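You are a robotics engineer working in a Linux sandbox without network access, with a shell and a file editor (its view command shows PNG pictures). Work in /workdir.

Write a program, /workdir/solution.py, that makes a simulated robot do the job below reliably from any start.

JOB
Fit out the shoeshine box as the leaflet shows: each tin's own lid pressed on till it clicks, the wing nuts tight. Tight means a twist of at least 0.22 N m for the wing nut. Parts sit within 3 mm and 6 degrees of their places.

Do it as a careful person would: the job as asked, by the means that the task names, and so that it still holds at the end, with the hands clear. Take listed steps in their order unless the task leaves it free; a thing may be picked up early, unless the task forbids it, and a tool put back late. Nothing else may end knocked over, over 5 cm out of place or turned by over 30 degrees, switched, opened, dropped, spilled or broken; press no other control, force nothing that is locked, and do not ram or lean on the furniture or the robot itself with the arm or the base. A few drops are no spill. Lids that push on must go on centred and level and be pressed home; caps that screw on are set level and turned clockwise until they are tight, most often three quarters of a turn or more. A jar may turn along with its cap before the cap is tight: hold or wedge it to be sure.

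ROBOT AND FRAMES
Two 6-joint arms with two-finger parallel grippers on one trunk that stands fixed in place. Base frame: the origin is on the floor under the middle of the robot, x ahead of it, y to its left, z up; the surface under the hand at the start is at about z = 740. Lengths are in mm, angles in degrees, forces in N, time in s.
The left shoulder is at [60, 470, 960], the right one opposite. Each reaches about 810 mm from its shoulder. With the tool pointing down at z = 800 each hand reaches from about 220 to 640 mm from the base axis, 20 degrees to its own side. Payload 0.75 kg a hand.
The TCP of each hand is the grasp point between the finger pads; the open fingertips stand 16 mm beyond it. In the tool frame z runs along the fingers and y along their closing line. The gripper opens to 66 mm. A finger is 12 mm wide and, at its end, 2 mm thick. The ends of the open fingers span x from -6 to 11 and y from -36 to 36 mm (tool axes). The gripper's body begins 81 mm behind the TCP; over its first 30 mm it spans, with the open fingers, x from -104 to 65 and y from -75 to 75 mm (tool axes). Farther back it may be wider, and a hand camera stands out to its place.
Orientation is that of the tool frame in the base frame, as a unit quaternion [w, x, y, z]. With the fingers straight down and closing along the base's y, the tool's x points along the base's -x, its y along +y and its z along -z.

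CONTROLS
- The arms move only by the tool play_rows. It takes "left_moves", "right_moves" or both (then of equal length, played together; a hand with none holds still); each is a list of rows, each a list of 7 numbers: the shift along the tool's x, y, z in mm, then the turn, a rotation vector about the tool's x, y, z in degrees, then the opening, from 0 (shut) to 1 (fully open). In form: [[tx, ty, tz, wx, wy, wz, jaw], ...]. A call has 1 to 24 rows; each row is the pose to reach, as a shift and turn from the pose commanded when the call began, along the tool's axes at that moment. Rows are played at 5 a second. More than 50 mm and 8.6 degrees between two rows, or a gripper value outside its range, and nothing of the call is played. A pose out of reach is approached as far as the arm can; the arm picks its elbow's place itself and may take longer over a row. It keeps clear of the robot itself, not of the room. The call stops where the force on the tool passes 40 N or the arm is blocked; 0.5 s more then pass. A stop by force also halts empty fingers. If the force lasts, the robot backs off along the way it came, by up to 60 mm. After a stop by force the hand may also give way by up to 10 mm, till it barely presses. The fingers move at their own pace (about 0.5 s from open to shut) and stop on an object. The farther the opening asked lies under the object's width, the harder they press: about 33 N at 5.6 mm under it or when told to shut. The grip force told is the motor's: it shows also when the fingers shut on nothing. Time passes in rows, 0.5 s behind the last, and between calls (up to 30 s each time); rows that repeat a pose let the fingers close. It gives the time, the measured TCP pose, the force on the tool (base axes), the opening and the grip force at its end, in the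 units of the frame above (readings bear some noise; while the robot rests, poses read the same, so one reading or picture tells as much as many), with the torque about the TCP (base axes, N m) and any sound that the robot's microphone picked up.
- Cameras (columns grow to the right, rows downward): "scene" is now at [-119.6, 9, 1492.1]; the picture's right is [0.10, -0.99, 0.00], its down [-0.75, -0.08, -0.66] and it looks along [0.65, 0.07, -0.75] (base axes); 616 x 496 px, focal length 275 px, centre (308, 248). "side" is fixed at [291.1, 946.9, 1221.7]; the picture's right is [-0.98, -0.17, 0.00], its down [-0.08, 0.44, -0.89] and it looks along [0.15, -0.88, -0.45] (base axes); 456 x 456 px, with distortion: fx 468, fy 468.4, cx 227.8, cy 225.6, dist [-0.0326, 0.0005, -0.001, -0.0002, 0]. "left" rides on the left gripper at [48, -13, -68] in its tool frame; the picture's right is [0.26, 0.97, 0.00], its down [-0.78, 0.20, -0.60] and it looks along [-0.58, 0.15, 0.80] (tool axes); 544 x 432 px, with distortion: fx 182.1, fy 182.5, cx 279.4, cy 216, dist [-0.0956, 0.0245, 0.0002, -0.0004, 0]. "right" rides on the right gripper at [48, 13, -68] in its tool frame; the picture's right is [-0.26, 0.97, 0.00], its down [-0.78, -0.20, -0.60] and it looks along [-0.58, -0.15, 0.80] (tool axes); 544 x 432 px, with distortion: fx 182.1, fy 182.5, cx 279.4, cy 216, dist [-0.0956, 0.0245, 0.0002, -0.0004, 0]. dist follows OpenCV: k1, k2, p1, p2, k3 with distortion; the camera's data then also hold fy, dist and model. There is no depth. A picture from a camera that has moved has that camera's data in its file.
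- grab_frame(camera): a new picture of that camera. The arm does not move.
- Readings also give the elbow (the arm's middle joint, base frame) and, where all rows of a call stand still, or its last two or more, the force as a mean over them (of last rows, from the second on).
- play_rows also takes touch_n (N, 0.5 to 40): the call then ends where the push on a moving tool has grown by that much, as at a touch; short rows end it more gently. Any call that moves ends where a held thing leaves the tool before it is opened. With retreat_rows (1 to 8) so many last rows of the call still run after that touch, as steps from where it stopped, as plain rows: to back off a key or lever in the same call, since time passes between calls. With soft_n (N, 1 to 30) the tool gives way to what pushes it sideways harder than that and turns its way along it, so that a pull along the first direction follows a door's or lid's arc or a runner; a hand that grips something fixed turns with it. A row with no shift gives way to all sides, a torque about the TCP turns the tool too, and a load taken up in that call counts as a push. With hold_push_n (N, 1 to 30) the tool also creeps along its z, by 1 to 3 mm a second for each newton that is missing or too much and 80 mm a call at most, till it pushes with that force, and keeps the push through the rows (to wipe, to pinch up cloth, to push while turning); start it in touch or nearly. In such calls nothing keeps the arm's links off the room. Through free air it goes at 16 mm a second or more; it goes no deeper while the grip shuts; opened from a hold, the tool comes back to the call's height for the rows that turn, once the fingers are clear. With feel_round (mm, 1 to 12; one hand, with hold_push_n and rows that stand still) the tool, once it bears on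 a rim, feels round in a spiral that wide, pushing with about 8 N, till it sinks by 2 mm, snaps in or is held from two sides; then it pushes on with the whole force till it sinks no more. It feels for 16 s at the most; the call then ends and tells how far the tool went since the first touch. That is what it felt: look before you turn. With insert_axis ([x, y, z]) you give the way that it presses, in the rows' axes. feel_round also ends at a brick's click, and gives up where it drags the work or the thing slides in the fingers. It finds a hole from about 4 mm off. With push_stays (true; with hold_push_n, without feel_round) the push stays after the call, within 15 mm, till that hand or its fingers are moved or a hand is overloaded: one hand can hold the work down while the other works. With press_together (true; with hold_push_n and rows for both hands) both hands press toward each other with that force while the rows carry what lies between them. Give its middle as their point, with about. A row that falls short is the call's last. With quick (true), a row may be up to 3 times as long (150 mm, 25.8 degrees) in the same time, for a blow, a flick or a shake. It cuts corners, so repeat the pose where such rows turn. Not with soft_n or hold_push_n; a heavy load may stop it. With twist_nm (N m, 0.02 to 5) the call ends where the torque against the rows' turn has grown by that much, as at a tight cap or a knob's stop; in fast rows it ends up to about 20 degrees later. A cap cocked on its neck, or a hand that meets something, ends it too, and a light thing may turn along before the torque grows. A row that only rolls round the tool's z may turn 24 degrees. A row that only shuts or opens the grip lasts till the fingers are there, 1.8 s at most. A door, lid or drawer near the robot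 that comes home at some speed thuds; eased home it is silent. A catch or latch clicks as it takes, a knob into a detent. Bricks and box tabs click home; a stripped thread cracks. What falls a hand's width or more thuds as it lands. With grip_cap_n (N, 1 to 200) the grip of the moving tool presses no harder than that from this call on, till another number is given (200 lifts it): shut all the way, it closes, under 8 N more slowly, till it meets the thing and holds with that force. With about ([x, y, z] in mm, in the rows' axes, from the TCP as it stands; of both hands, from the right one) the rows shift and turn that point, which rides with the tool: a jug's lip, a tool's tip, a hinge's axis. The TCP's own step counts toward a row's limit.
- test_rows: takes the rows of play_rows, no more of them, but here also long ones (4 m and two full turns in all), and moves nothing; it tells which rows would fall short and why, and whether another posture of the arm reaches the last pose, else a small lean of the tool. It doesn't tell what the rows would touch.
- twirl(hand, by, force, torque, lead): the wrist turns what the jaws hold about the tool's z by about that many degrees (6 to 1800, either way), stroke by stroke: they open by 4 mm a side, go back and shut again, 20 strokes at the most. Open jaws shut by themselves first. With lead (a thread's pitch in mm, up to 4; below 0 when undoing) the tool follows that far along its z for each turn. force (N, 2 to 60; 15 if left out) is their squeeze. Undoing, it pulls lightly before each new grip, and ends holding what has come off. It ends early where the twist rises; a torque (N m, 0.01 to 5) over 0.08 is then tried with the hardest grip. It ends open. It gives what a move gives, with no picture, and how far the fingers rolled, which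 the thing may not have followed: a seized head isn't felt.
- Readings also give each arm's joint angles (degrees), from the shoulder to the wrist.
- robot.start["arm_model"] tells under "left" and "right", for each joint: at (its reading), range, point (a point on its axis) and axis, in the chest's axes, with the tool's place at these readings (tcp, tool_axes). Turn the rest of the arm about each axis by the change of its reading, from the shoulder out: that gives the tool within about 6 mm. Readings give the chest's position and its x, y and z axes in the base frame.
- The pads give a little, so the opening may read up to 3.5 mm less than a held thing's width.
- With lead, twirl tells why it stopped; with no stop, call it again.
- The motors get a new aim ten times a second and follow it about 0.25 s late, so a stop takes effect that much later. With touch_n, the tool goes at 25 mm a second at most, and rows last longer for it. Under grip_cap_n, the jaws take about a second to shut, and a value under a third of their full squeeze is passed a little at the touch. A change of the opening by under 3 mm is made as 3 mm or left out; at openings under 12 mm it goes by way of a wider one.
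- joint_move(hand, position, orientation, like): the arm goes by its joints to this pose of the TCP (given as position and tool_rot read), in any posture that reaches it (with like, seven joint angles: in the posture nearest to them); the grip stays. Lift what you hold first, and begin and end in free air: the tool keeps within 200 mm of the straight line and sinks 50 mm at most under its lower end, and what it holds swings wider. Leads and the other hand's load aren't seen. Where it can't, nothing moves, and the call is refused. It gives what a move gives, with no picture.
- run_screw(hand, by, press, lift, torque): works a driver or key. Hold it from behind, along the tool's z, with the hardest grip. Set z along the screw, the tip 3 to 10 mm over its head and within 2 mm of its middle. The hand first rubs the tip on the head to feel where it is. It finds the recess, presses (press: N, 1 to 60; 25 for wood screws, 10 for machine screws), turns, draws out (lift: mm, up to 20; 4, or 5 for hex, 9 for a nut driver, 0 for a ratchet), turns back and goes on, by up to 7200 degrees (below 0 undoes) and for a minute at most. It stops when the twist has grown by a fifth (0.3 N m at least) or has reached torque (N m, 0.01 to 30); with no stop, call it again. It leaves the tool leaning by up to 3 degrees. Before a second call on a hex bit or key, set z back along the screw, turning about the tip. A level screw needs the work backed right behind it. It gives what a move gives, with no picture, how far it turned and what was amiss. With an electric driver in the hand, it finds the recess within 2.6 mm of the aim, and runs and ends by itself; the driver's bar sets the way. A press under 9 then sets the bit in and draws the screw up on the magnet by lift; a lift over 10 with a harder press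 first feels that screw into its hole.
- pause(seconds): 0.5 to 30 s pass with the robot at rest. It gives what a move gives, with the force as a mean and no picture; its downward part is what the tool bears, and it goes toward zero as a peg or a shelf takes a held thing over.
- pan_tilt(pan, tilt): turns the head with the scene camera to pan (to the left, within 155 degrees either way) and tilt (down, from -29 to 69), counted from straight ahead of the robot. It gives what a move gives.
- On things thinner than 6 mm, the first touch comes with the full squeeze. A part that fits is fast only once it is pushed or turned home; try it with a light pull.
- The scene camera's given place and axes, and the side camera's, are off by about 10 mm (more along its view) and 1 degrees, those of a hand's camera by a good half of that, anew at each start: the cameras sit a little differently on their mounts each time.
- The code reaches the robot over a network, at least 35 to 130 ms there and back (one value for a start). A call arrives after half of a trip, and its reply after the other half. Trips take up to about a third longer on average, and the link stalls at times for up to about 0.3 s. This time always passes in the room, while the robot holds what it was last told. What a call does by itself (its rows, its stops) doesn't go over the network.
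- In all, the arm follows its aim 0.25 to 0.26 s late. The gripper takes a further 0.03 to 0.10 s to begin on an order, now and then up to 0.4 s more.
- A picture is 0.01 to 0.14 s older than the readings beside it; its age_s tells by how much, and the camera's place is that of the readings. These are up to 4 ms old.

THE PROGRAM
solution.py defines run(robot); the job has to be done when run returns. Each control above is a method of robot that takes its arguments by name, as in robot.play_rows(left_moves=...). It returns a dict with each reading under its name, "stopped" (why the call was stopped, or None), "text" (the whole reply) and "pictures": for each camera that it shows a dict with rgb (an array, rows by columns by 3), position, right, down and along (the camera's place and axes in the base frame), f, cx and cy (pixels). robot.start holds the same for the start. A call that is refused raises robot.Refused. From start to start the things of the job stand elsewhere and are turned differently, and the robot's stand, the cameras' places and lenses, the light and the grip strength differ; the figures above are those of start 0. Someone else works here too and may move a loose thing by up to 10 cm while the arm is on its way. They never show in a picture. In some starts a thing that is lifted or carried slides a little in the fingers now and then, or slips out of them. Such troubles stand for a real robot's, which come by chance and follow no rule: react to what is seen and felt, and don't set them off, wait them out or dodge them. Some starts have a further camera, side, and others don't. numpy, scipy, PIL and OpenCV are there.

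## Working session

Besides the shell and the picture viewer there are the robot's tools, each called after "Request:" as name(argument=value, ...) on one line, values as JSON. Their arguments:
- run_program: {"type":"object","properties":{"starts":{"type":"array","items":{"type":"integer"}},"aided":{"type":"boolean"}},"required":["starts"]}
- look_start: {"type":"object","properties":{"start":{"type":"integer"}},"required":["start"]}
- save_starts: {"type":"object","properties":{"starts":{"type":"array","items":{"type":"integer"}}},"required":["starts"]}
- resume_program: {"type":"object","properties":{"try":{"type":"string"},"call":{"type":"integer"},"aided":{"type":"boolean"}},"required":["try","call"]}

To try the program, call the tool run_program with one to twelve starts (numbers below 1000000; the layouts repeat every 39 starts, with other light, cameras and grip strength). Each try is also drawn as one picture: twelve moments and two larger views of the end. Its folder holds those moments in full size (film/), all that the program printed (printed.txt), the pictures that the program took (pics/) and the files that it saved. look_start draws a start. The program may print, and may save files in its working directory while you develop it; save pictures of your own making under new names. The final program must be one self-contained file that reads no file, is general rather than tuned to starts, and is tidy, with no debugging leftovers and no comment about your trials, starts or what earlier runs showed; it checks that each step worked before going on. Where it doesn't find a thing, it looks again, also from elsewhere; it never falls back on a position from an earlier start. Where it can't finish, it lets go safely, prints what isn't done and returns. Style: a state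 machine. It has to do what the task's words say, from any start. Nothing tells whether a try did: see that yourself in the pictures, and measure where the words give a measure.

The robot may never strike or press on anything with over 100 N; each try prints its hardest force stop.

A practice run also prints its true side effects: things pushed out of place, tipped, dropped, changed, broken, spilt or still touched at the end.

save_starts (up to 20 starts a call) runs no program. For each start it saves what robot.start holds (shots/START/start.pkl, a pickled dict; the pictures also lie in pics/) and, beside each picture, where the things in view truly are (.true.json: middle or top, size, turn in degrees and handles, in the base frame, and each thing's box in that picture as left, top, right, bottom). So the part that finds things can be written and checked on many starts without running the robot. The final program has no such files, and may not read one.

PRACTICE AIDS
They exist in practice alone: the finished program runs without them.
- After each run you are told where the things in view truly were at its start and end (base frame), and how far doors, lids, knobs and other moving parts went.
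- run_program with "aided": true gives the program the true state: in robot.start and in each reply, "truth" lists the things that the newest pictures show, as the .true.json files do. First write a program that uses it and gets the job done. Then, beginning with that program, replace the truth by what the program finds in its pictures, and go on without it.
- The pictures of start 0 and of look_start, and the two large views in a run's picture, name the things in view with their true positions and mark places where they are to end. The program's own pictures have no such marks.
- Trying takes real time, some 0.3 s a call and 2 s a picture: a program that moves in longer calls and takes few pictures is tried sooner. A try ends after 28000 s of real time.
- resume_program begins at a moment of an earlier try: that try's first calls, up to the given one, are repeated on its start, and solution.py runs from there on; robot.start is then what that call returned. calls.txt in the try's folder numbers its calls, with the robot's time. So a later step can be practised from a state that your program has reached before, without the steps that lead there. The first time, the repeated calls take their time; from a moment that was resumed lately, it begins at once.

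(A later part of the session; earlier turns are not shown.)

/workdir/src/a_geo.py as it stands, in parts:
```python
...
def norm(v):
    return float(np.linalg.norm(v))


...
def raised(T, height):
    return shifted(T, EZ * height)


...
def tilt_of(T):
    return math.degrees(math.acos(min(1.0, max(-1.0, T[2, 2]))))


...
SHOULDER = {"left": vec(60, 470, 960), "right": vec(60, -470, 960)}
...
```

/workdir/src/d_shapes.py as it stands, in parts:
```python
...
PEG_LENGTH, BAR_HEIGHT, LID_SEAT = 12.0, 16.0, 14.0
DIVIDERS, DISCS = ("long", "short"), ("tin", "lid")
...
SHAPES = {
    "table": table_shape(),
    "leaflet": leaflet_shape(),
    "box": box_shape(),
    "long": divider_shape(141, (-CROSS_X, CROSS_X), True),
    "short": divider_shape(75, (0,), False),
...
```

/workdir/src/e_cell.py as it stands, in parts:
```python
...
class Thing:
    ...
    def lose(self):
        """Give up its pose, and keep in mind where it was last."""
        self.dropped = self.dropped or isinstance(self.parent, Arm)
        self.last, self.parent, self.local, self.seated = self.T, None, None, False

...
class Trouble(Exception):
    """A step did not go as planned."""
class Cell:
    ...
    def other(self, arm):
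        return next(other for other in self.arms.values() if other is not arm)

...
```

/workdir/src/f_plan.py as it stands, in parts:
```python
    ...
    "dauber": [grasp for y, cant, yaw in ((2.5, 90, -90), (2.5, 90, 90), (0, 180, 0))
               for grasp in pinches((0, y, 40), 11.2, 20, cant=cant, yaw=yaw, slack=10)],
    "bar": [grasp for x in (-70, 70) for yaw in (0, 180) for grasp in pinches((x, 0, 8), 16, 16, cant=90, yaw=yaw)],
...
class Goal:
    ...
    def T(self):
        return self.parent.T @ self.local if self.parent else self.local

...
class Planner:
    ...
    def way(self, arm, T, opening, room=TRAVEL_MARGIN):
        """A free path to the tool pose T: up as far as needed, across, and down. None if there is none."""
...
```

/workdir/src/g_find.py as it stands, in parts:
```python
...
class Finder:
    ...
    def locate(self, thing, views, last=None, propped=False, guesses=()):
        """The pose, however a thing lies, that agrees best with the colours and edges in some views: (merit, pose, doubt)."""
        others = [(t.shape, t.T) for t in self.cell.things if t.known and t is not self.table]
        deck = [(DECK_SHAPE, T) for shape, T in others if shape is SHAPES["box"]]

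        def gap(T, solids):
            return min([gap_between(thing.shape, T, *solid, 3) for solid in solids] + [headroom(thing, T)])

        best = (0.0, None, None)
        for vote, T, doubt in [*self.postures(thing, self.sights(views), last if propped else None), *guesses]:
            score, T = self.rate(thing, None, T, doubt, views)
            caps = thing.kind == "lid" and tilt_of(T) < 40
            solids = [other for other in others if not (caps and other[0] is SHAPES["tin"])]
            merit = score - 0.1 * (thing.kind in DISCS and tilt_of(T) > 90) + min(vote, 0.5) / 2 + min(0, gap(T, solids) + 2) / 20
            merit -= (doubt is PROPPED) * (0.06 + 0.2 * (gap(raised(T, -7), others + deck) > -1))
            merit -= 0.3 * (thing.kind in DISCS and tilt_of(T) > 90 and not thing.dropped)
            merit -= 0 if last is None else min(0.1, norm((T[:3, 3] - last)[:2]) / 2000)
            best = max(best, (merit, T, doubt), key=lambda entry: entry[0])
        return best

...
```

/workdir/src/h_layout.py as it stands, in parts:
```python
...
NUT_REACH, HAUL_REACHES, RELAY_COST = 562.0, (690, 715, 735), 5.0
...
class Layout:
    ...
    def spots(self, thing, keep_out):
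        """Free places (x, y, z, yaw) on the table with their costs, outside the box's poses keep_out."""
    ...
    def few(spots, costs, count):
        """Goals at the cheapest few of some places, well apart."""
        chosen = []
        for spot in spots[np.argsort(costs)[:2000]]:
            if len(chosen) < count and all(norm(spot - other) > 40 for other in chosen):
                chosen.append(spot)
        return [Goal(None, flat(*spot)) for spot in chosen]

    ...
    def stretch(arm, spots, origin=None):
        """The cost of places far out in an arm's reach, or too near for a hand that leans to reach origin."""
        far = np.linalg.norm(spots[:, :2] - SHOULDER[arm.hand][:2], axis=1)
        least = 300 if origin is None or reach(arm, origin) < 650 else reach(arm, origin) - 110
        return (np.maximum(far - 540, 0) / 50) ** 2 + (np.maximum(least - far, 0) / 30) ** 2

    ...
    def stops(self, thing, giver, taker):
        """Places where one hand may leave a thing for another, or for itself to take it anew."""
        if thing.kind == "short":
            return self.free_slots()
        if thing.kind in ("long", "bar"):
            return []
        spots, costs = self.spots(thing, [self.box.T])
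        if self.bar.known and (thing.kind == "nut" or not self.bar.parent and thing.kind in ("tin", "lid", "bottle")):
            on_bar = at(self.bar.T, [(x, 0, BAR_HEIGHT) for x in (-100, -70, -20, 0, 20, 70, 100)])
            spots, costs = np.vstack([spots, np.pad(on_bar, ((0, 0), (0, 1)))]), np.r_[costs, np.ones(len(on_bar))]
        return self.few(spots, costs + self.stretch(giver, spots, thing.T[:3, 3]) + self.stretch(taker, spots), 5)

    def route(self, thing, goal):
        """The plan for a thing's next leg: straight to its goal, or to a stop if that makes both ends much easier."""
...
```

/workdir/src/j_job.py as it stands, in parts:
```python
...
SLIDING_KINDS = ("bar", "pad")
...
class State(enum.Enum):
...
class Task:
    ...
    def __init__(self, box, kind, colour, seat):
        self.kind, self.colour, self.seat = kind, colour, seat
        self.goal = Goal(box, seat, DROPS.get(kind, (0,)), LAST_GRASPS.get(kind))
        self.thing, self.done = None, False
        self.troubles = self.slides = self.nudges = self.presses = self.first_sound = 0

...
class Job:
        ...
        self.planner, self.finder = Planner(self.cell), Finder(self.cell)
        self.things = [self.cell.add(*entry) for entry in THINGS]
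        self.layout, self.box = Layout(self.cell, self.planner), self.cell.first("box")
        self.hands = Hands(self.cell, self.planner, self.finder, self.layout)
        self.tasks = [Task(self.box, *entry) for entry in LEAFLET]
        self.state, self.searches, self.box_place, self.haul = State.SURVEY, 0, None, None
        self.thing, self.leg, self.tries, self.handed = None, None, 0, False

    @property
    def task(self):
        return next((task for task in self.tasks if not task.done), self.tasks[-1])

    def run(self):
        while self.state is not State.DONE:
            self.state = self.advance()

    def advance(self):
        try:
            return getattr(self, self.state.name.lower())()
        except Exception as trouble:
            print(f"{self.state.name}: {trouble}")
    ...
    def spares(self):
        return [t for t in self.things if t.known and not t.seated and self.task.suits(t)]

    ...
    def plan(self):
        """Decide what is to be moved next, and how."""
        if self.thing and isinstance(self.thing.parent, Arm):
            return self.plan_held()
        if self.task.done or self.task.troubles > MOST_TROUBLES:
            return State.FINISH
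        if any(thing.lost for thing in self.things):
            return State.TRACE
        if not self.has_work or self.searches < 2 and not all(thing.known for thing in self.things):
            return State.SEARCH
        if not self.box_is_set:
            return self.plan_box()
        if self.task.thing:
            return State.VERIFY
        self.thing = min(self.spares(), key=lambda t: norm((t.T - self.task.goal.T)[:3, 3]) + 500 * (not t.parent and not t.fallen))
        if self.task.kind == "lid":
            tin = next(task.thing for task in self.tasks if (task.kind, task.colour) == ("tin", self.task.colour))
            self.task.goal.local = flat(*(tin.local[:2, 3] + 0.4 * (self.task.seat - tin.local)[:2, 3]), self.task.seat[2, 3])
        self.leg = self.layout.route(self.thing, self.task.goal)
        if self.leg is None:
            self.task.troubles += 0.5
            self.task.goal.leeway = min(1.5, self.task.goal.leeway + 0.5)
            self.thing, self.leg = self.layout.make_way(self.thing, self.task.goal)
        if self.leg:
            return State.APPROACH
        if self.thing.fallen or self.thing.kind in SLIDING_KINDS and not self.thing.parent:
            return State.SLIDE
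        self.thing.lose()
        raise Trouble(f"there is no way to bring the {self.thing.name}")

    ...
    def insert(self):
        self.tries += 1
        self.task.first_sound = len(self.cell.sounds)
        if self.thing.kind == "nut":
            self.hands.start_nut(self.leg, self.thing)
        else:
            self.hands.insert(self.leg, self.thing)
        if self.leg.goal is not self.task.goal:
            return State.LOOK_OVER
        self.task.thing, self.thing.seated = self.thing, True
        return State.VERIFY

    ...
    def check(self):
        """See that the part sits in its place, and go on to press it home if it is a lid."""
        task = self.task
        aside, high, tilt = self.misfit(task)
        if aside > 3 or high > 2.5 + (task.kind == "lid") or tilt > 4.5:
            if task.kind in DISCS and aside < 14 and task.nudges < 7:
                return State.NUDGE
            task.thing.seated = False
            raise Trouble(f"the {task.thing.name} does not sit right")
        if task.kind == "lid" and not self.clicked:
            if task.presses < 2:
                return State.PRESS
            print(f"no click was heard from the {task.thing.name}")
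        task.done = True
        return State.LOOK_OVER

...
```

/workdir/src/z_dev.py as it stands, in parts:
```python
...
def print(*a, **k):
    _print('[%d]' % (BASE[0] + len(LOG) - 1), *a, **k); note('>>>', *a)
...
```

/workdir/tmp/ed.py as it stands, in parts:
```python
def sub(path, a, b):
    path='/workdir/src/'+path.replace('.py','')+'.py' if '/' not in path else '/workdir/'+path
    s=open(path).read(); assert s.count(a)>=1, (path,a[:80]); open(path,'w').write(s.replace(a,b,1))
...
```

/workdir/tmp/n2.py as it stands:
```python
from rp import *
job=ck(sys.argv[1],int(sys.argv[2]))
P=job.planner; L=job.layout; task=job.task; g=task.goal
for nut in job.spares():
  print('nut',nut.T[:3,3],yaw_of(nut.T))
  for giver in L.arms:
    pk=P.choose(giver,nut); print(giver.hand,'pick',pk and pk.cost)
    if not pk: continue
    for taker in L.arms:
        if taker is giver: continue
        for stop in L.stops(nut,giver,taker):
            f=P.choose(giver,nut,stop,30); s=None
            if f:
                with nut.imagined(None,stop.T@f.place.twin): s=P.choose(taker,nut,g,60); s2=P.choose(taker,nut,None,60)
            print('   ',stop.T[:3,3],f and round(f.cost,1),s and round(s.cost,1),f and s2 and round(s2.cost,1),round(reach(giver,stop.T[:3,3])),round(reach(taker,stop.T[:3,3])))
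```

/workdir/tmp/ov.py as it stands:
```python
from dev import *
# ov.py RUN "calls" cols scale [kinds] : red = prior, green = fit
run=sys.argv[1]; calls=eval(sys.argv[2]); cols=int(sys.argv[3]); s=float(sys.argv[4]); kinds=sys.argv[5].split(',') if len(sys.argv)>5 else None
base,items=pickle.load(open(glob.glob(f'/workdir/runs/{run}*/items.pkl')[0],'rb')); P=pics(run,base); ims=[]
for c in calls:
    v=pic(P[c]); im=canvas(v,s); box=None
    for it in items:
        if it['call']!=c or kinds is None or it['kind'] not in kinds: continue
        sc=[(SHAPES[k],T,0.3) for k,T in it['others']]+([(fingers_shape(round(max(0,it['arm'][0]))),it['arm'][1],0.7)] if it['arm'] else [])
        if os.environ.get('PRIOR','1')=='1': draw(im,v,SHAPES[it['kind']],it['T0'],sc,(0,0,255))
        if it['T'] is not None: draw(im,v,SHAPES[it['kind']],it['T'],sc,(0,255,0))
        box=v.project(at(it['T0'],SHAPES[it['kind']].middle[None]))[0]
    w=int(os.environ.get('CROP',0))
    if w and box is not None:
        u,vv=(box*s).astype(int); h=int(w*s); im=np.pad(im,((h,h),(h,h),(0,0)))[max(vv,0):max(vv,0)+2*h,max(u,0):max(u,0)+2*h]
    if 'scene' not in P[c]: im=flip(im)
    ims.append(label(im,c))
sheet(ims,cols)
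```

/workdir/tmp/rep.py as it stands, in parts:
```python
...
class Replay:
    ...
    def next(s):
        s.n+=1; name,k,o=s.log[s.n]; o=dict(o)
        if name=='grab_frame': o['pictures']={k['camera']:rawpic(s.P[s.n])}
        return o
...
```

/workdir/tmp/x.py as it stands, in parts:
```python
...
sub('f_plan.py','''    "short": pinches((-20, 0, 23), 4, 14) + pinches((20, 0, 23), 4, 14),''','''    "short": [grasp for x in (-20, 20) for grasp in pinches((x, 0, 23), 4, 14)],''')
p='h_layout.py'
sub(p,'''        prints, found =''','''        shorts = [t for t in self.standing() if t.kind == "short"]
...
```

```bash
cd /workdir; grep -v " look " runs/068_start273/trace.txt | awk -F'[][]' '{split($2,a,"-"); if (a[1]>=672 && a[1]<=840) print}' | cut -c1-230
```

```text
[673]   verify bottle 0.92 0.92 d (-0.1 1.4 0.2 -0.2 -0.2 -0.0)
== [672-673] t1251 cpu1 VERIFY -> CHECK (1.4 0.2 0.3) true in box (-94.3 40.1 5.0) tilt 0
== [673-673] t1251 cpu0 CHECK -> LOOK_OVER 
== [673-676] t1259 cpu0 LOOK_OVER -> PLAN 
== [676-676] t1259 cpu0 PLAN -> APPROACH dauber at (578.9 -544.1 740.0) -> box right cost 1.9 lean 30 drop 0
== [676-678] t1263 cpu0 APPROACH -> PICK 
== [678-687] t1274 cpu0 PICK -> LOOK_OVER 
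== [687-689] t1277 cpu0 LOOK_OVER -> PLAN missing ['dauber']
== [689-689] t1277 cpu0 PLAN -> TRACE 
[692]   locate dauber 2 merit 1.18 (604.5 -460.3 749.0) tilt 85 yaw 87 (3, 3, 0.7, 2, 2, 5) cpu 3 true [([517.0, -557.0, 782.0], 0), ([611.0, -452.0, 750.0], 85)]
== [689-692] t1281 cpu3 TRACE -> LOOK_OVER 
== [692-694] t1288 cpu0 LOOK_OVER -> PLAN 
== [694-694] t1288 cpu1 PLAN -> APPROACH dauber at (602.7 -501.8 744.8) -> box right cost 4.5 lean 55 drop 0
== [694-697] t1294 cpu0 APPROACH -> PICK 
[704]    !! play_rows stopped in row 6 (right hand): the held thing left the tool; the commanded pose is now the measured one ['stopped in row 6 (right hand): the held thing left the tool; the commanded pose is now the measured on
== [697-704] t1302 cpu0 PICK -> RECOVER 
== [704-704] t1302 cpu0 RECOVER -> LOOK_OVER 
== [704-706] t1307 cpu0 LOOK_OVER -> PLAN missing ['dauber']
== [706-706] t1307 cpu0 PLAN -> TRACE 
[709]   locate dauber 2 merit 1.16 (602.1 -464.6 749.2) tilt 86 yaw 86 (3, 3, 0.7, 2, 2, 5) cpu 3 true [([517.0, -557.0, 782.0], 0), ([610.0, -456.0, 750.0], 85)]
== [706-709] t1311 cpu4 TRACE -> LOOK_OVER 
== [709-711] t1318 cpu0 LOOK_OVER -> PLAN 
== [711-711] t1318 cpu1 PLAN -> APPROACH dauber at (599.3 -506.0 745.9) -> box right cost 6.2 lean 55 drop 0
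== [711-714] t1324 cpu0 APPROACH -> PICK 
== [714-718] t1329 cpu0 PICK -> RECOVER 
== [718-720] t1332 cpu0 RECOVER -> LOOK_OVER 
== [720-722] t1336 cpu0 LOOK_OVER -> PLAN 
== [722-722] t1336 cpu1 PLAN -> APPROACH dauber at (599.8 -506.2 744.4) -> box right cost 6.1 lean 55 drop 0
== [722-724] t1341 cpu0 APPROACH -> PICK 
== [724-730] t1348 cpu0 PICK -> INSERT 
== [730-773] t1398 cpu7 INSERT -> VERIFY 
[779]   verify dauber 0.30 0.56 0.34 0.47 0.37 0.48 d False
== [773-779] t1413 cpu6 VERIFY -> RECOVER 
== [779-779] t1413 cpu0 RECOVER -> LOOK_OVER 
== [779-782] t1424 cpu0 LOOK_OVER -> PLAN missing ['dauber']
== [782-782] t1424 cpu0 PLAN -> TRACE 
[785]   locate dauber 2 merit 1.07 (606.9 -83.7 749.2) tilt 86 yaw -60 (3, 3, 0.7, 2, 2, 5) cpu 3 true [([517.0, -557.0, 782.0], 0), ([613.0, -82.0, 749.0], 85)]
[787]   locate dauber 3 merit 0.99 (609.4 -88.8 749.2) tilt 86 yaw 139 (3, 3, 0.7, 2, 2, 5) cpu 23 true [([517.0, -557.0, 782.0], 0), ([613.0, -82.0, 749.0], 85)]
[791]   locate dauber 4 merit 0.98 (608.1 -89.4 749.7) tilt 84 yaw 138 (3, 3, 0.7, 2, 2, 5) cpu 40 true [([517.0, -557.0, 782.0], 0), ([613.0, -82.0, 749.0], 85)]
== [782-791] t1474 cpu69 TRACE -> LOOK_OVER 
== [791-793] t1509 cpu0 LOOK_OVER -> PLAN 
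== [793-793] t1509 cpu5 PLAN -> SLIDE 
== [793-793] t1509 cpu5 SLIDE -> RECOVER 
== [793-793] t1509 cpu0 RECOVER -> LOOK_OVER 
== [793-794] t1509 cpu0 LOOK_OVER -> PLAN missing ['dauber']
== [794-794] t1509 cpu0 PLAN -> TRACE 
[797]   locate dauber 2 merit 0.91 (605.4 -89.2 749.3) tilt 86 yaw 133 (3, 3, 0.7, 2, 2, 5) cpu 4 true [([517.0, -557.0, 782.0], 0), ([613.0, -82.0, 749.0], 85)]
[799]   locate dauber 3 merit 1.02 (609.6 -89.4 749.2) tilt 83 yaw 141 (3, 3, 0.7, 2, 2, 5) cpu 27 true [([517.0, -557.0, 782.0], 0), ([613.0, -82.0, 749.0], 85)]
[801]   locate dauber 4 merit 1.03 (609.9 -88.9 748.9) tilt 83 yaw 141 (3, 3, 0.7, 2, 2, 5) cpu 40 true [([517.0, -557.0, 782.0], 0), ([613.0, -82.0, 749.0], 85)]
== [794-801] t1564 cpu72 TRACE -> LOOK_OVER 
== [801-803] t1598 cpu0 LOOK_OVER -> PLAN 
== [803-803] t1598 cpu5 PLAN -> SLIDE 
== [803-812] t1621 cpu5 SLIDE -> RECOVER 
== [812-814] t1624 cpu0 RECOVER -> LOOK_OVER 
== [814-817] t1630 cpu0 LOOK_OVER -> PLAN missing ['dauber']
== [817-817] t1630 cpu0 PLAN -> TRACE 
[820]   locate dauber 2 merit 1.10 (609.8 -89.2 749.1) tilt 85 yaw 140 (3, 3, 0.7, 2, 2, 5) cpu 4 true [([517.0, -557.0, 782.0], 0), ([613.0, -82.0, 749.0], 85)]
[823]   locate dauber 3 merit 1.06 (609.5 -88.7 749.0) tilt 85 yaw 140 (3, 3, 0.7, 2, 2, 5) cpu 24 true [([517.0, -557.0, 782.0], 0), ([613.0, -82.0, 749.0], 85)]
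== [817-823] t1651 cpu29 TRACE -> LOOK_OVER 
== [823-825] t1680 cpu0 LOOK_OVER -> PLAN 
== [825-825] t1680 cpu4 PLAN -> SLIDE 
== [825-825] t1680 cpu5 SLIDE -> RECOVER 
== [825-825] t1680 cpu0 RECOVER -> LOOK_OVER 
== [825-826] t1680 cpu0 LOOK_OVER -> PLAN missing ['dauber']
== [826-826] t1680 cpu0 PLAN -> FINISH 
== [826-826] t1680 cpu0 FINISH -> DONE 
```

```bash
cd /workdir; grep -l "no click" runs/0[56]*/printed.txt; cat runs/06[0-8]*/trace.txt | grep -o "heard[^']*" | sort | uniq -c | sort -rn | head; cat tmp/lo.py; cat tmp/pv.py; ./py tmp/pv.py 068_start279 513 537 318 13 755 70
```

```text
runs/068_start279/printed.txt
    104 heard: snap
      3 heard: thud
      1 heard: thud, thud
      1 heard from the black lid
# lo.py RUN ck "calls" [name]: offline locate of the lost thing with recorded views
from rp import *
from dev import *
def views_at(job,run,calls,base=0):
    L=load(run); P=pics(run,base); out=[]
    for c in calls:
        o=next(L[i][2] for i in range(c-base,-1,-1) if 'left_position' in L[i][2])
        for a in job.cell.arms.values(): a.arrived(o)
        d=dict(L[c-base][2]['pictures'][L[c-base][1]['camera']]); d['rgb']=cv2.imread(P[c]+'.png')[:,:,::-1]; cam=L[c-base][1]['camera']
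        class R:
            def grab_frame(s,camera): return dict(pictures={camera:d})
        job.cell.robot=R(); arm=job.cell.arms.get(cam)
        out.append(job.cell.look(arm,*[t for t in (job.box,job.layout.bar) if t.known and (t is job.box or t.seated)])[0] if arm else job.cell.picture())
    return out
if __name__=='__main__':
    run=sys.argv[1]; job=ck(run,int(sys.argv[2])); job.finder.ghosts=[]; thing=next(t for t in job.things if t.lost); last=thing.last[:3,3]; print(thing.name,last)
    V=[]
    for c in eval(sys.argv[3]):
        V+=views_at(job,run,[c])
        if len(V)>1:
            t0=time.time(); m,T,d=job.finder.locate(thing,V,last,len(V)>2); print(len(V),'%.2f'%m,T is not None and (at(T,thing.shape.middle).round(),round(tilt_of(T))),d,'%.0fs'%(time.time()-t0),flush=True)
# pv.py RUN from to x y z [half] : crops round a base point in all pictures of those calls
from dev import *
run=sys.argv[1]; a,b=int(sys.argv[2]),int(sys.argv[3]); p=vec(*map(float,sys.argv[4:7])); h=int(sys.argv[7]) if len(sys.argv)>7 else 40
base=pickle.load(open(glob.glob(f'/workdir/runs/{run}*/items.pkl')[0],'rb'))[0]; P=pics(run,base); ims=[]
for c in sorted(P):
    if a<=c<=b:
        v=pic(P[c]); q=at(inv(v.read),p)
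        if q[2]<30: continue
        u=v.project(q[None])[0]
        if not(0<u[0]<v.rgb.shape[1] and 0<u[1]<v.rgb.shape[0]) or norm(q[:2])/q[2]>2.2: continue
        s=2.5; im=canvas(v,s); H=int(h*s); x,y=(u*s).astype(int); im=np.pad(im,((H,H),(H,H),(0,0)))[y:y+2*H,x:x+2*H]
        ims.append(label(im if 'scene' in P[c] else flip(im),c))
sheet(ims,7)
```

View /workdir/tmp/a.png

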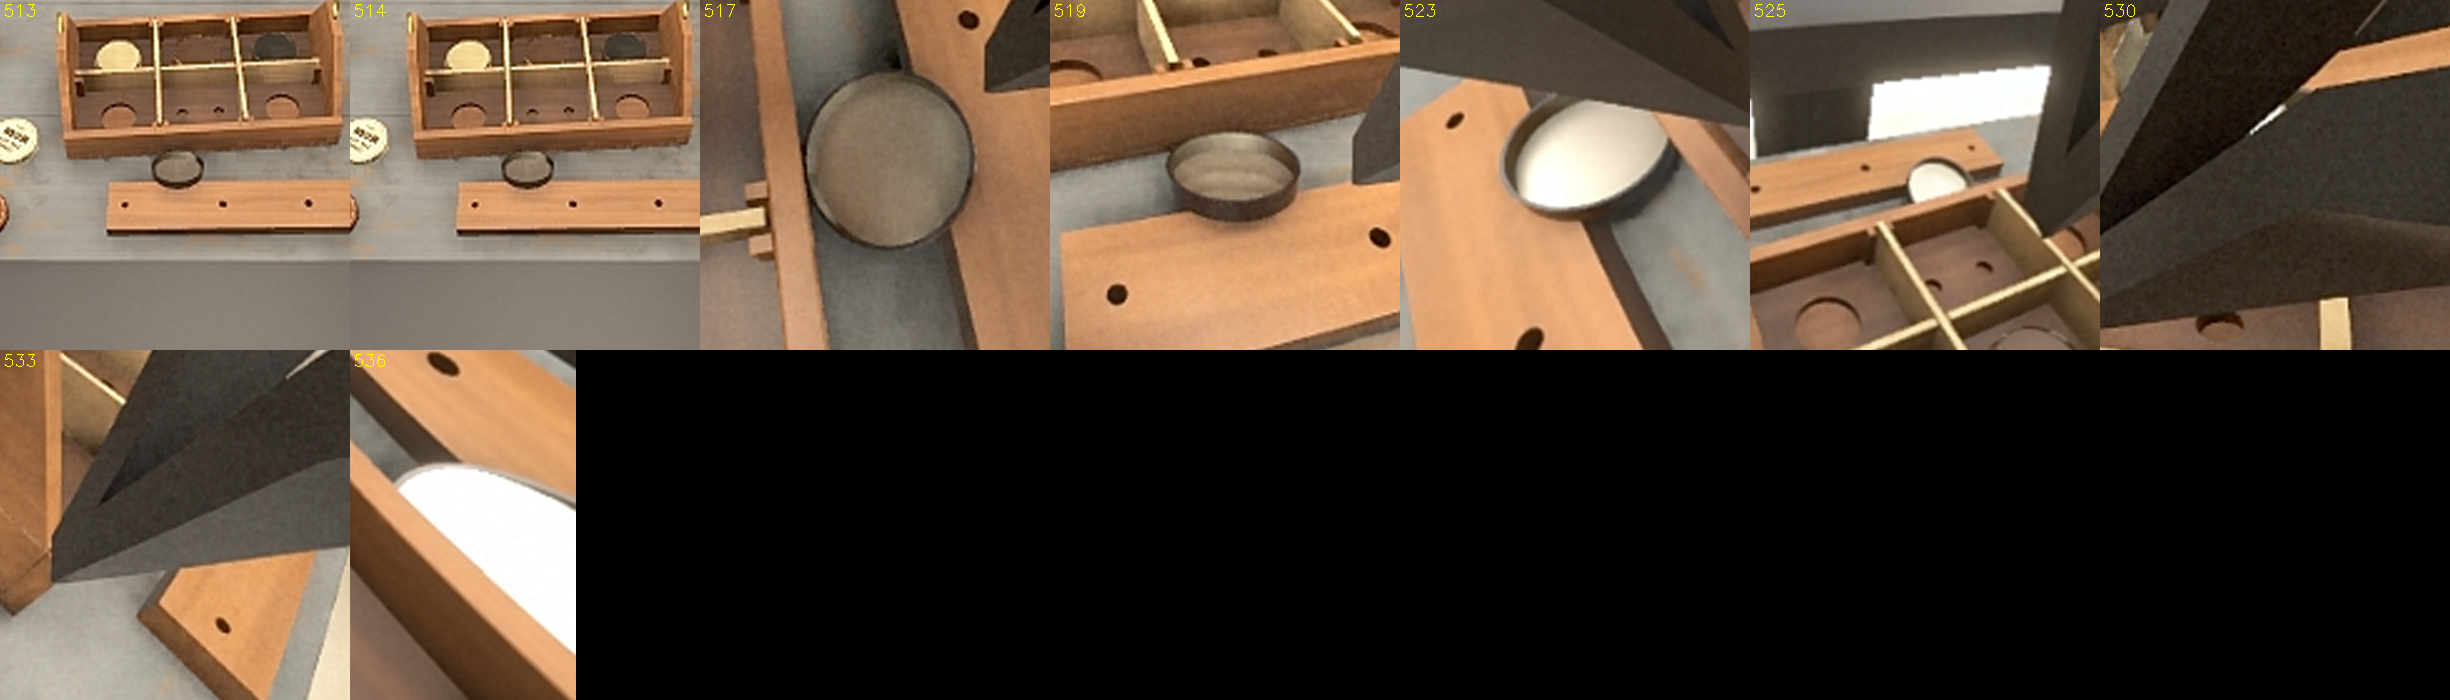

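```bash
cd /workdir; cat runs/068_start273/trace.txt | awk -F'[][]' '{split($2,a,"-"); if (a[1]>=724 && a[1]<=779) print}' | cut -c1-200; PRIOR=0 CROP=110 ./py tmp/ov.py 068_start273 "[730,733,737,741,744,749,753,757,761,765,769,774]" 6 1.6 dauber
```

```text
[724]   look r dauber 0.63/53 d (0.3 -0.4 -0.1 0.3 -0.5 -0.0)  w31.5
[726]   look r dauber 0.62/53 d (-0.0 0.1 -0.1 0.1 -0.1 -0.0)  w31.5
[730]   look r dauber 0.61/33 d (-0.3 -2.5 -0.5 -3.5 0.2 0.0)  w10.1
== [724-730] t1348 cpu0 PICK -> INSERT 
[733]   look r box 0.76/152 dauber 0.74/32W d (0.5 4.4 -0.4 -0.8 0.1 0.1) seat (1.2 3.7 44.8) tilt 1.1 w9.9
[735]   look r box 0.66/109 dauber 0.67/23 d (-0.2 0.0 -0.0 0.0 0.2 0.0) seat (1.6 4.5 20.2) tilt 0.4 w9.9
[738]   look r box 0.63/90 dauber 0.74/16 d (0.0 0.0 -0.0 0.2 0.0 -0.0) seat (-0.5 -0.2 11.2) tilt 0.5 w9.9
[739]   look l box 0.75/277 dauber 0.68/24 d (-0.1 -2.0 -0.6 -1.0 -0.2 -0.0) seat (-0.3 -2.2 10.5) tilt 0.6 w65.5
[747]   look r box 0.80/59 dauber 0.76/11 d (-0.0 -0.1 0.2 -0.0 0.1 -0.0) seat (-0.7 1.8 4.7) tilt 0.6 w9.9
[748]   look l box 0.74/270 dauber 0.63/23 d (0.1 -1.1 -0.3 -0.5 -0.2 0.0) seat (-0.4 0.7 4.3) tilt 0.1 w65.5
[750]   look r box 0.67/86 dauber 0.75/13 d (-0.0 -0.1 0.1 -0.1 0.2 -0.0) seat (-0.3 0.6 9.6) tilt 0.3 w9.9
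[751]   look l box 0.75/262 dauber 0.71/24 d (0.1 0.2 -0.2 0.0 -0.2 -0.0) seat (-0.4 0.7 9.4) tilt 0.1 w65.5
[756]   look r box 0.77/63 dauber 0.78/12 d (-0.0 -0.3 0.3 -0.5 -0.1 0.0) seat (-0.4 1.4 4.9) tilt 0.5 w9.9
[757]   look l box 0.74/261 dauber 0.69/23 d (0.1 -0.6 -0.1 -0.7 -0.1 -0.0) seat (-0.2 0.7 4.8) tilt 1.1 w65.5
[759]   look r box 0.62/90 dauber 0.71/16 d (-0.2 -0.0 0.1 0.0 0.3 0.0) seat (-1.7 0.7 11.1) tilt 1.0 w9.9
[760]   look l box 0.73/262 dauber 0.68/25 d (0.1 0.1 -0.0 0.0 -0.1 -0.0) seat (-1.9 0.9 11.1) tilt 1.0 w65.5
[768]   look r box 0.96/21 dauber 0.83/12 d (0.0 -0.4 0.1 -0.6 -0.0 -0.0) seat (0.0 1.1 2.5) tilt 0.4 w9.9
[769]   look l box 0.73/258 dauber 0.68/22 d (0.0 -0.5 -0.3 -0.5 -0.1 0.0) seat (0.1 0.5 2.2) tilt 0.9 w65.5
== [730-773] t1398 cpu7 INSERT -> VERIFY 
[774]   look r box 0.73/148 d (-0.2 -0.5 0.0 0.0 0.0 -0.1)  w21.1
[776]   look r box 0.78/309 d (0.2 -0.1 -0.0 0.0 0.0 0.0)  w65.7
[779]   look r box 0.75/234 d (0.1 0.2 0.0 -0.0 -0.0 0.0)  w65.7
[779]   verify dauber 0.30 0.56 0.34 0.47 0.37 0.48 d False
== [773-779] t1413 cpu6 VERIFY -> RECOVER 
== [779-779] t1413 cpu0 RECOVER -> LOOK_OVER 
== [779-782] t1424 cpu0 LOOK_OVER -> PLAN missing ['dauber']Traceback (most recent call last):
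  File "/workdir/tmp/ov.py", line 6, in <module>
    v=pic(P[c]); im=canvas(v,s); box=None
          ~^^^
KeyError: 737
```

```bash
cd /workdir; PRIOR=0 CROP=100 ./py tmp/ov.py 068_start273 "[730,738,739,747,748,757,768,769]" 4 2.5 dauber; sed -n '/"dauber"/,+6p' src/d_shapes.py | head -40
```

```text
ROUND_KINDS = DISCS + ("bottle", "dauber")


def box_shape():
    """Origin under its middle, x along it, the tins' row and the label toward -y."""
    s = Shape()
    x_out, x_in, y_out, y_in, y_top, y_foot = 153.0, 143.15, 85.8, 76.1, 25.7, 75.8
    "dauber": dauber_shape(),
    "bar": plank_shape(166, 27, BAR_HEIGHT, ((-STUD_X, 3.5), (-45, 4), (45, 4), (STUD_X, 3.5))),
    "nut": nut_shape(),
    "pad": pad_shape(),
    "rack": rack_shape(),
    "rest": plank_shape(140.5, 36.4, 20, ()),
}
```

View /workdir/tmp/a.png

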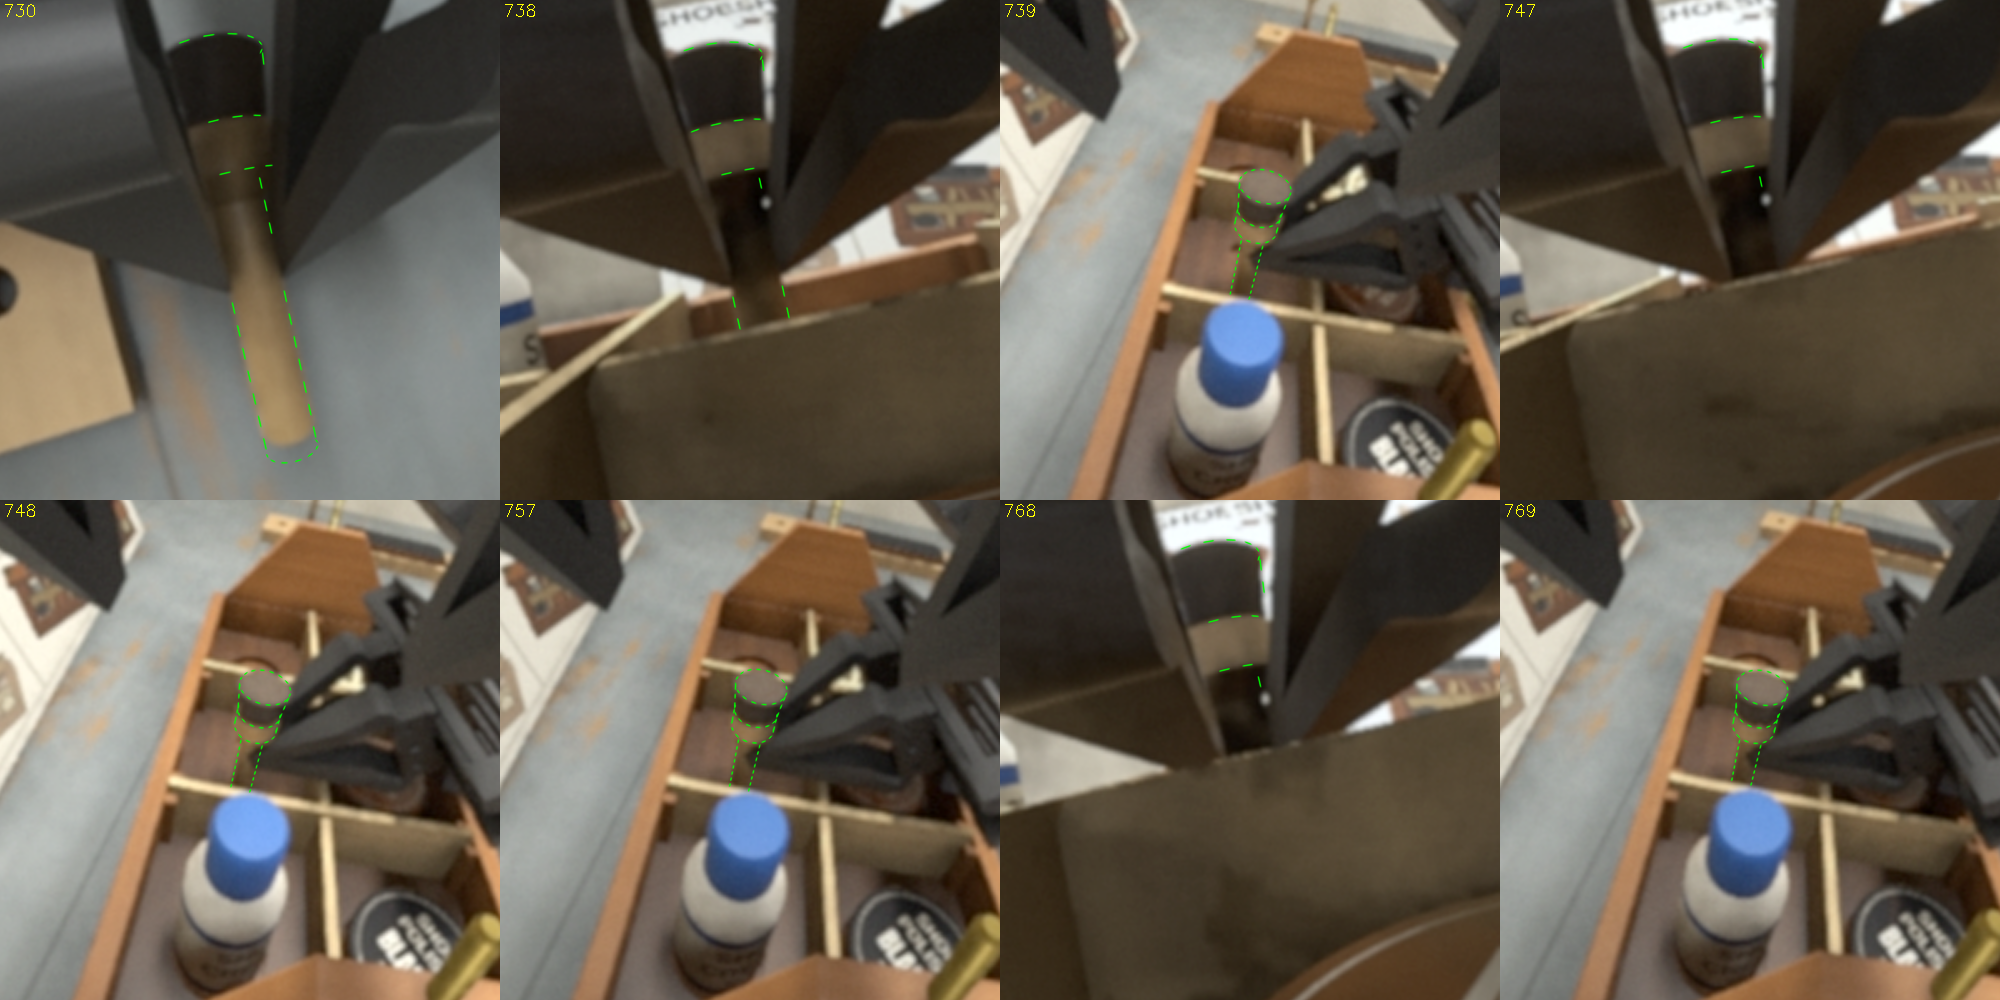

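```bash
cd /workdir; cp -r src src_bak18; cat tmp/ed.py; grep -n "def dauber_shape" -A10 src/d_shapes.py; grep -n "LID_SEAT" src/d_shapes.py | head -3; cat > tmp/e1.py <<'E'
from tmp.ed import *
sub('f_plan','11.2, 20, cant=cant, yaw=yaw, slack=10)]','11.2, 24, cant=cant, yaw=yaw, slack=18)]')
sub('h_layout','''        return self.few(spots, costs + self.stretch(giver, spots, thing.T[:3, 3]) + self.stretch(taker, spots), 5)
''','''        if thing.kind == "nut":
            costs += 30 * (np.linalg.norm(spots[:, :2] - SHOULDER[taker.hand][:2], axis=1) > NUT_REACH)
        return self.few(spots, costs + self.stretch(giver, spots, thing.T[:3, 3]) + self.stretch(taker, spots), 6)
''')
sub('h_layout','for x in (-100, -70, -20, 0, 20, 70, 100)])','for x in (-100, -85, -70, -20, 0, 20, 70, 85, 100)])')
sub('j_job','''        self.thing = min(self.spares(), key=lambda t: norm((t.T - self.task.goal.T)[:3, 3]) + 500 * (not t.parent and not t.fallen))
        if self.task.kind == "lid":''','''        return self.plan_part()

    def plan_part(self):
        """Choose a part for the task at hand and its next leg; where there is none, what has to give way."""
        if self.task.kind == "lid":''')
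sub('j_job','''        self.leg = self.layout.route(self.thing, self.task.goal)
        if self.leg is None:
''','''        spares = sorted(self.spares(), key=lambda t: norm((t.T - self.task.goal.T)[:3, 3]) + 500 * (not t.parent and not t.fallen))
        self.thing, self.leg = next(((t, leg) for t in spares if (leg := self.layout.route(t, self.task.goal))), (spares[0], None))
        if self.leg is None:
''')
sub('j_job','self.thing.kind in SLIDING_KINDS and not self.thing.parent','self.thing.kind in SLIDING_KINDS + DISCS + ("nut",) and not self.thing.parent')
sub('j_job','self.nudges = self.presses = self.first_sound = 0','self.nudges = self.presses = 0')
sub('j_job','        self.task.first_sound = len(self.cell.sounds)\n','        self.cell.sounds.clear()\n')
sub('j_job','''    @property
    def clicked(self):
        return any("snap" in sound for sound in self.cell.sounds[self.task.first_sound:])

''','')
sub('j_job','''        if task.kind == "lid" and not self.clicked:
            if task.presses < 2:
                return State.PRESS
            print(f"no click was heard from the {task.thing.name}")
        task.done = True
''','''        if task.kind == "lid" and not any("snap" in sound for sound in self.cell.sounds):
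            if task.presses < 2:
                return State.PRESS
            task.thing.lose()
            raise Trouble(f"the {task.thing.name} does not click")
        task.done = True
        self.cell.sounds.clear()
''')
sub('g_find','''            caps = thing.kind == "lid" and tilt_of(T) < 40
            solids = [other for other in others if not (caps and other[0] is SHAPES["tin"])]
''','''            caps = thing.kind == "lid" and tilt_of(T) < 40
            solids = [(shape, raised(place, LID_SEAT - shape.high[2]) if caps and shape is SHAPES["tin"] else place) for shape, place in others]
''')
E
./py tmp/e1.py; ./py tmp/n2.py 068_start275 764; grep -n "def gap_between" -A16 src/*.py; grep -n "def lid_shape" -A10 src/d_shapes.py;  grep -n "def tin_shape" -A10 src/d_shapes.py
```

```text
def sub(path, a, b):
    path='/workdir/src/'+path.replace('.py','')+'.py' if '/' not in path else '/workdir/'+path
    s=open(path).read(); assert s.count(a)>=1, (path,a[:80]); open(path,'w').write(s.replace(a,b,1))
def cut(path, a, b, new):
    """replace from the start of a up to (not including) b"""
    path='/workdir/src/'+path.replace('.py','')+'.py' if '/' not in path else '/workdir/'+path
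    s=open(path).read(); i=s.index(a); j=s.index(b,i+1) if b else len(s); open(path,'w').write(s[:i]+new+s[j:])
100:def dauber_shape():
101-    s = Shape()
102-    s.cone(5.3, 0, 5.7, 57.8)
103-    s.cone(10.6, 57.8, 10.6, 68)
104-    s.cone(10.55, 68, 12.35, 84)
105-    for radius, z, weight in ((5.4, 0, 1), (10.6, 57.8, 0.5), (10.55, 68, 1), (12.35, 84, 1)):
106-        s.ring(radius, z, weight=weight)
107-    return s.done()
108-
109-
110-def nut_shape():
8:PEG_LENGTH, BAR_HEIGHT, LID_SEAT = 12.0, 16.0, 14.0
nut [ 312.24 -189.78  740.  ] 4.5483209307099814
left pick None
right pick 0.0
    [422.31  41.62 878.08] 4.3 4.6 2.9 627 561
    [410.31 110.58 878.19] 6.9 2.1 2.1 678 502
    [305. 240. 740.] None None None 751 336
    [350. 240. 740.] None None None 767 370
    [305. 285. 740.] None None None 794 307
    [395. 255. 740.] None None None 799 398
nut [ 297.06 -286.45  740.  ] 85.07237784562746
left pick None
right pick 0.06208333701453827
    [422.31  41.62 878.08] 4.1 4.5 2.9 627 561
    [410.31 110.58 878.19] 5.9 2.1 2.1 678 502
    [305. 240. 740.] None None None 751 336
    [350. 240. 740.] None None None 767 370
    [305. 285. 740.] None None None 794 307
    [395. 255. 740.] None None None 799 398
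src/b_vision.py:184:def gap_between(a, A, b, B, enough):
src/b_vision.py-185-    """The clearance between shape a at pose A and shape b at pose B, up to enough."""
src/b_vision.py-186-    if norm(at(A, a.middle) - at(B, b.middle)) > a.radius + b.radius + enough:
src/b_vision.py-187-        return enough
src/b_vision.py-188-    T = inv(B) @ A
src/b_vision.py-189-    return min(b.distance(at(T, a.probes), enough), a.distance(at(inv(T), b.probes), enough))
src/b_vision.py-190-
src/b_vision.py-191-
src/b_vision.py-192-def seen_pieces(view, shape, T, screens=()):
src/b_vision.py-193-    """The pieces of a shape at pose T (camera's frame) that no screen (shape, pose, margin) hides."""
src/b_vision.py-194-    rows, shown = shape.pieces(inv(T)[:3, 3])
src/b_vision.py-195-    points = at(T, rows[:, :3])
src/b_vision.py-196-    shown &= (points[:, 2] > 12) & view.inside(view.project(points), 3)
src/b_vision.py-197-    for screen, place, margin in screens:
src/b_vision.py-198-        index = np.flatnonzero(shown)
src/b_vision.py-199-        if len(index):
src/b_vision.py-200-            back = inv(place)
77:def lid_shape():
78-    s = Shape()
79-    s.cone(28.7, 0, 28.7, 9.2)
80-    s.cone(28.7, 9.2, 27.6, 10.2, weight=0)
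81-    for radius, z, weight in ((29.1, 0, 1), (28.7, 9.2, 0.5), (27.6, 10.2, 0.5)):
82-        s.ring(radius, z, weight=weight)
83-    s.ring(24.8, 10.4, weight=2, drawn=True)
84-    return s.done()
85-
86-
87-def bottle_shape():
67:def tin_shape():
68-    s = Shape()
69-    s.cone(27.65, 0, 27.65, 13.6)
70-    s.cone(26.8, 13.6, 26.8, 21.2)
71-    for radius, z, weight in ((27.2, 0, 1), (27.65, 13.6, 0.5), (26.8, 21.2, 0.8)):
72-        s.ring(radius, z, weight=weight)
73-    s.well(26.0, 22, 19, weight=0.8)
74-    return s.done()
75-
76-
77-def lid_shape():
```

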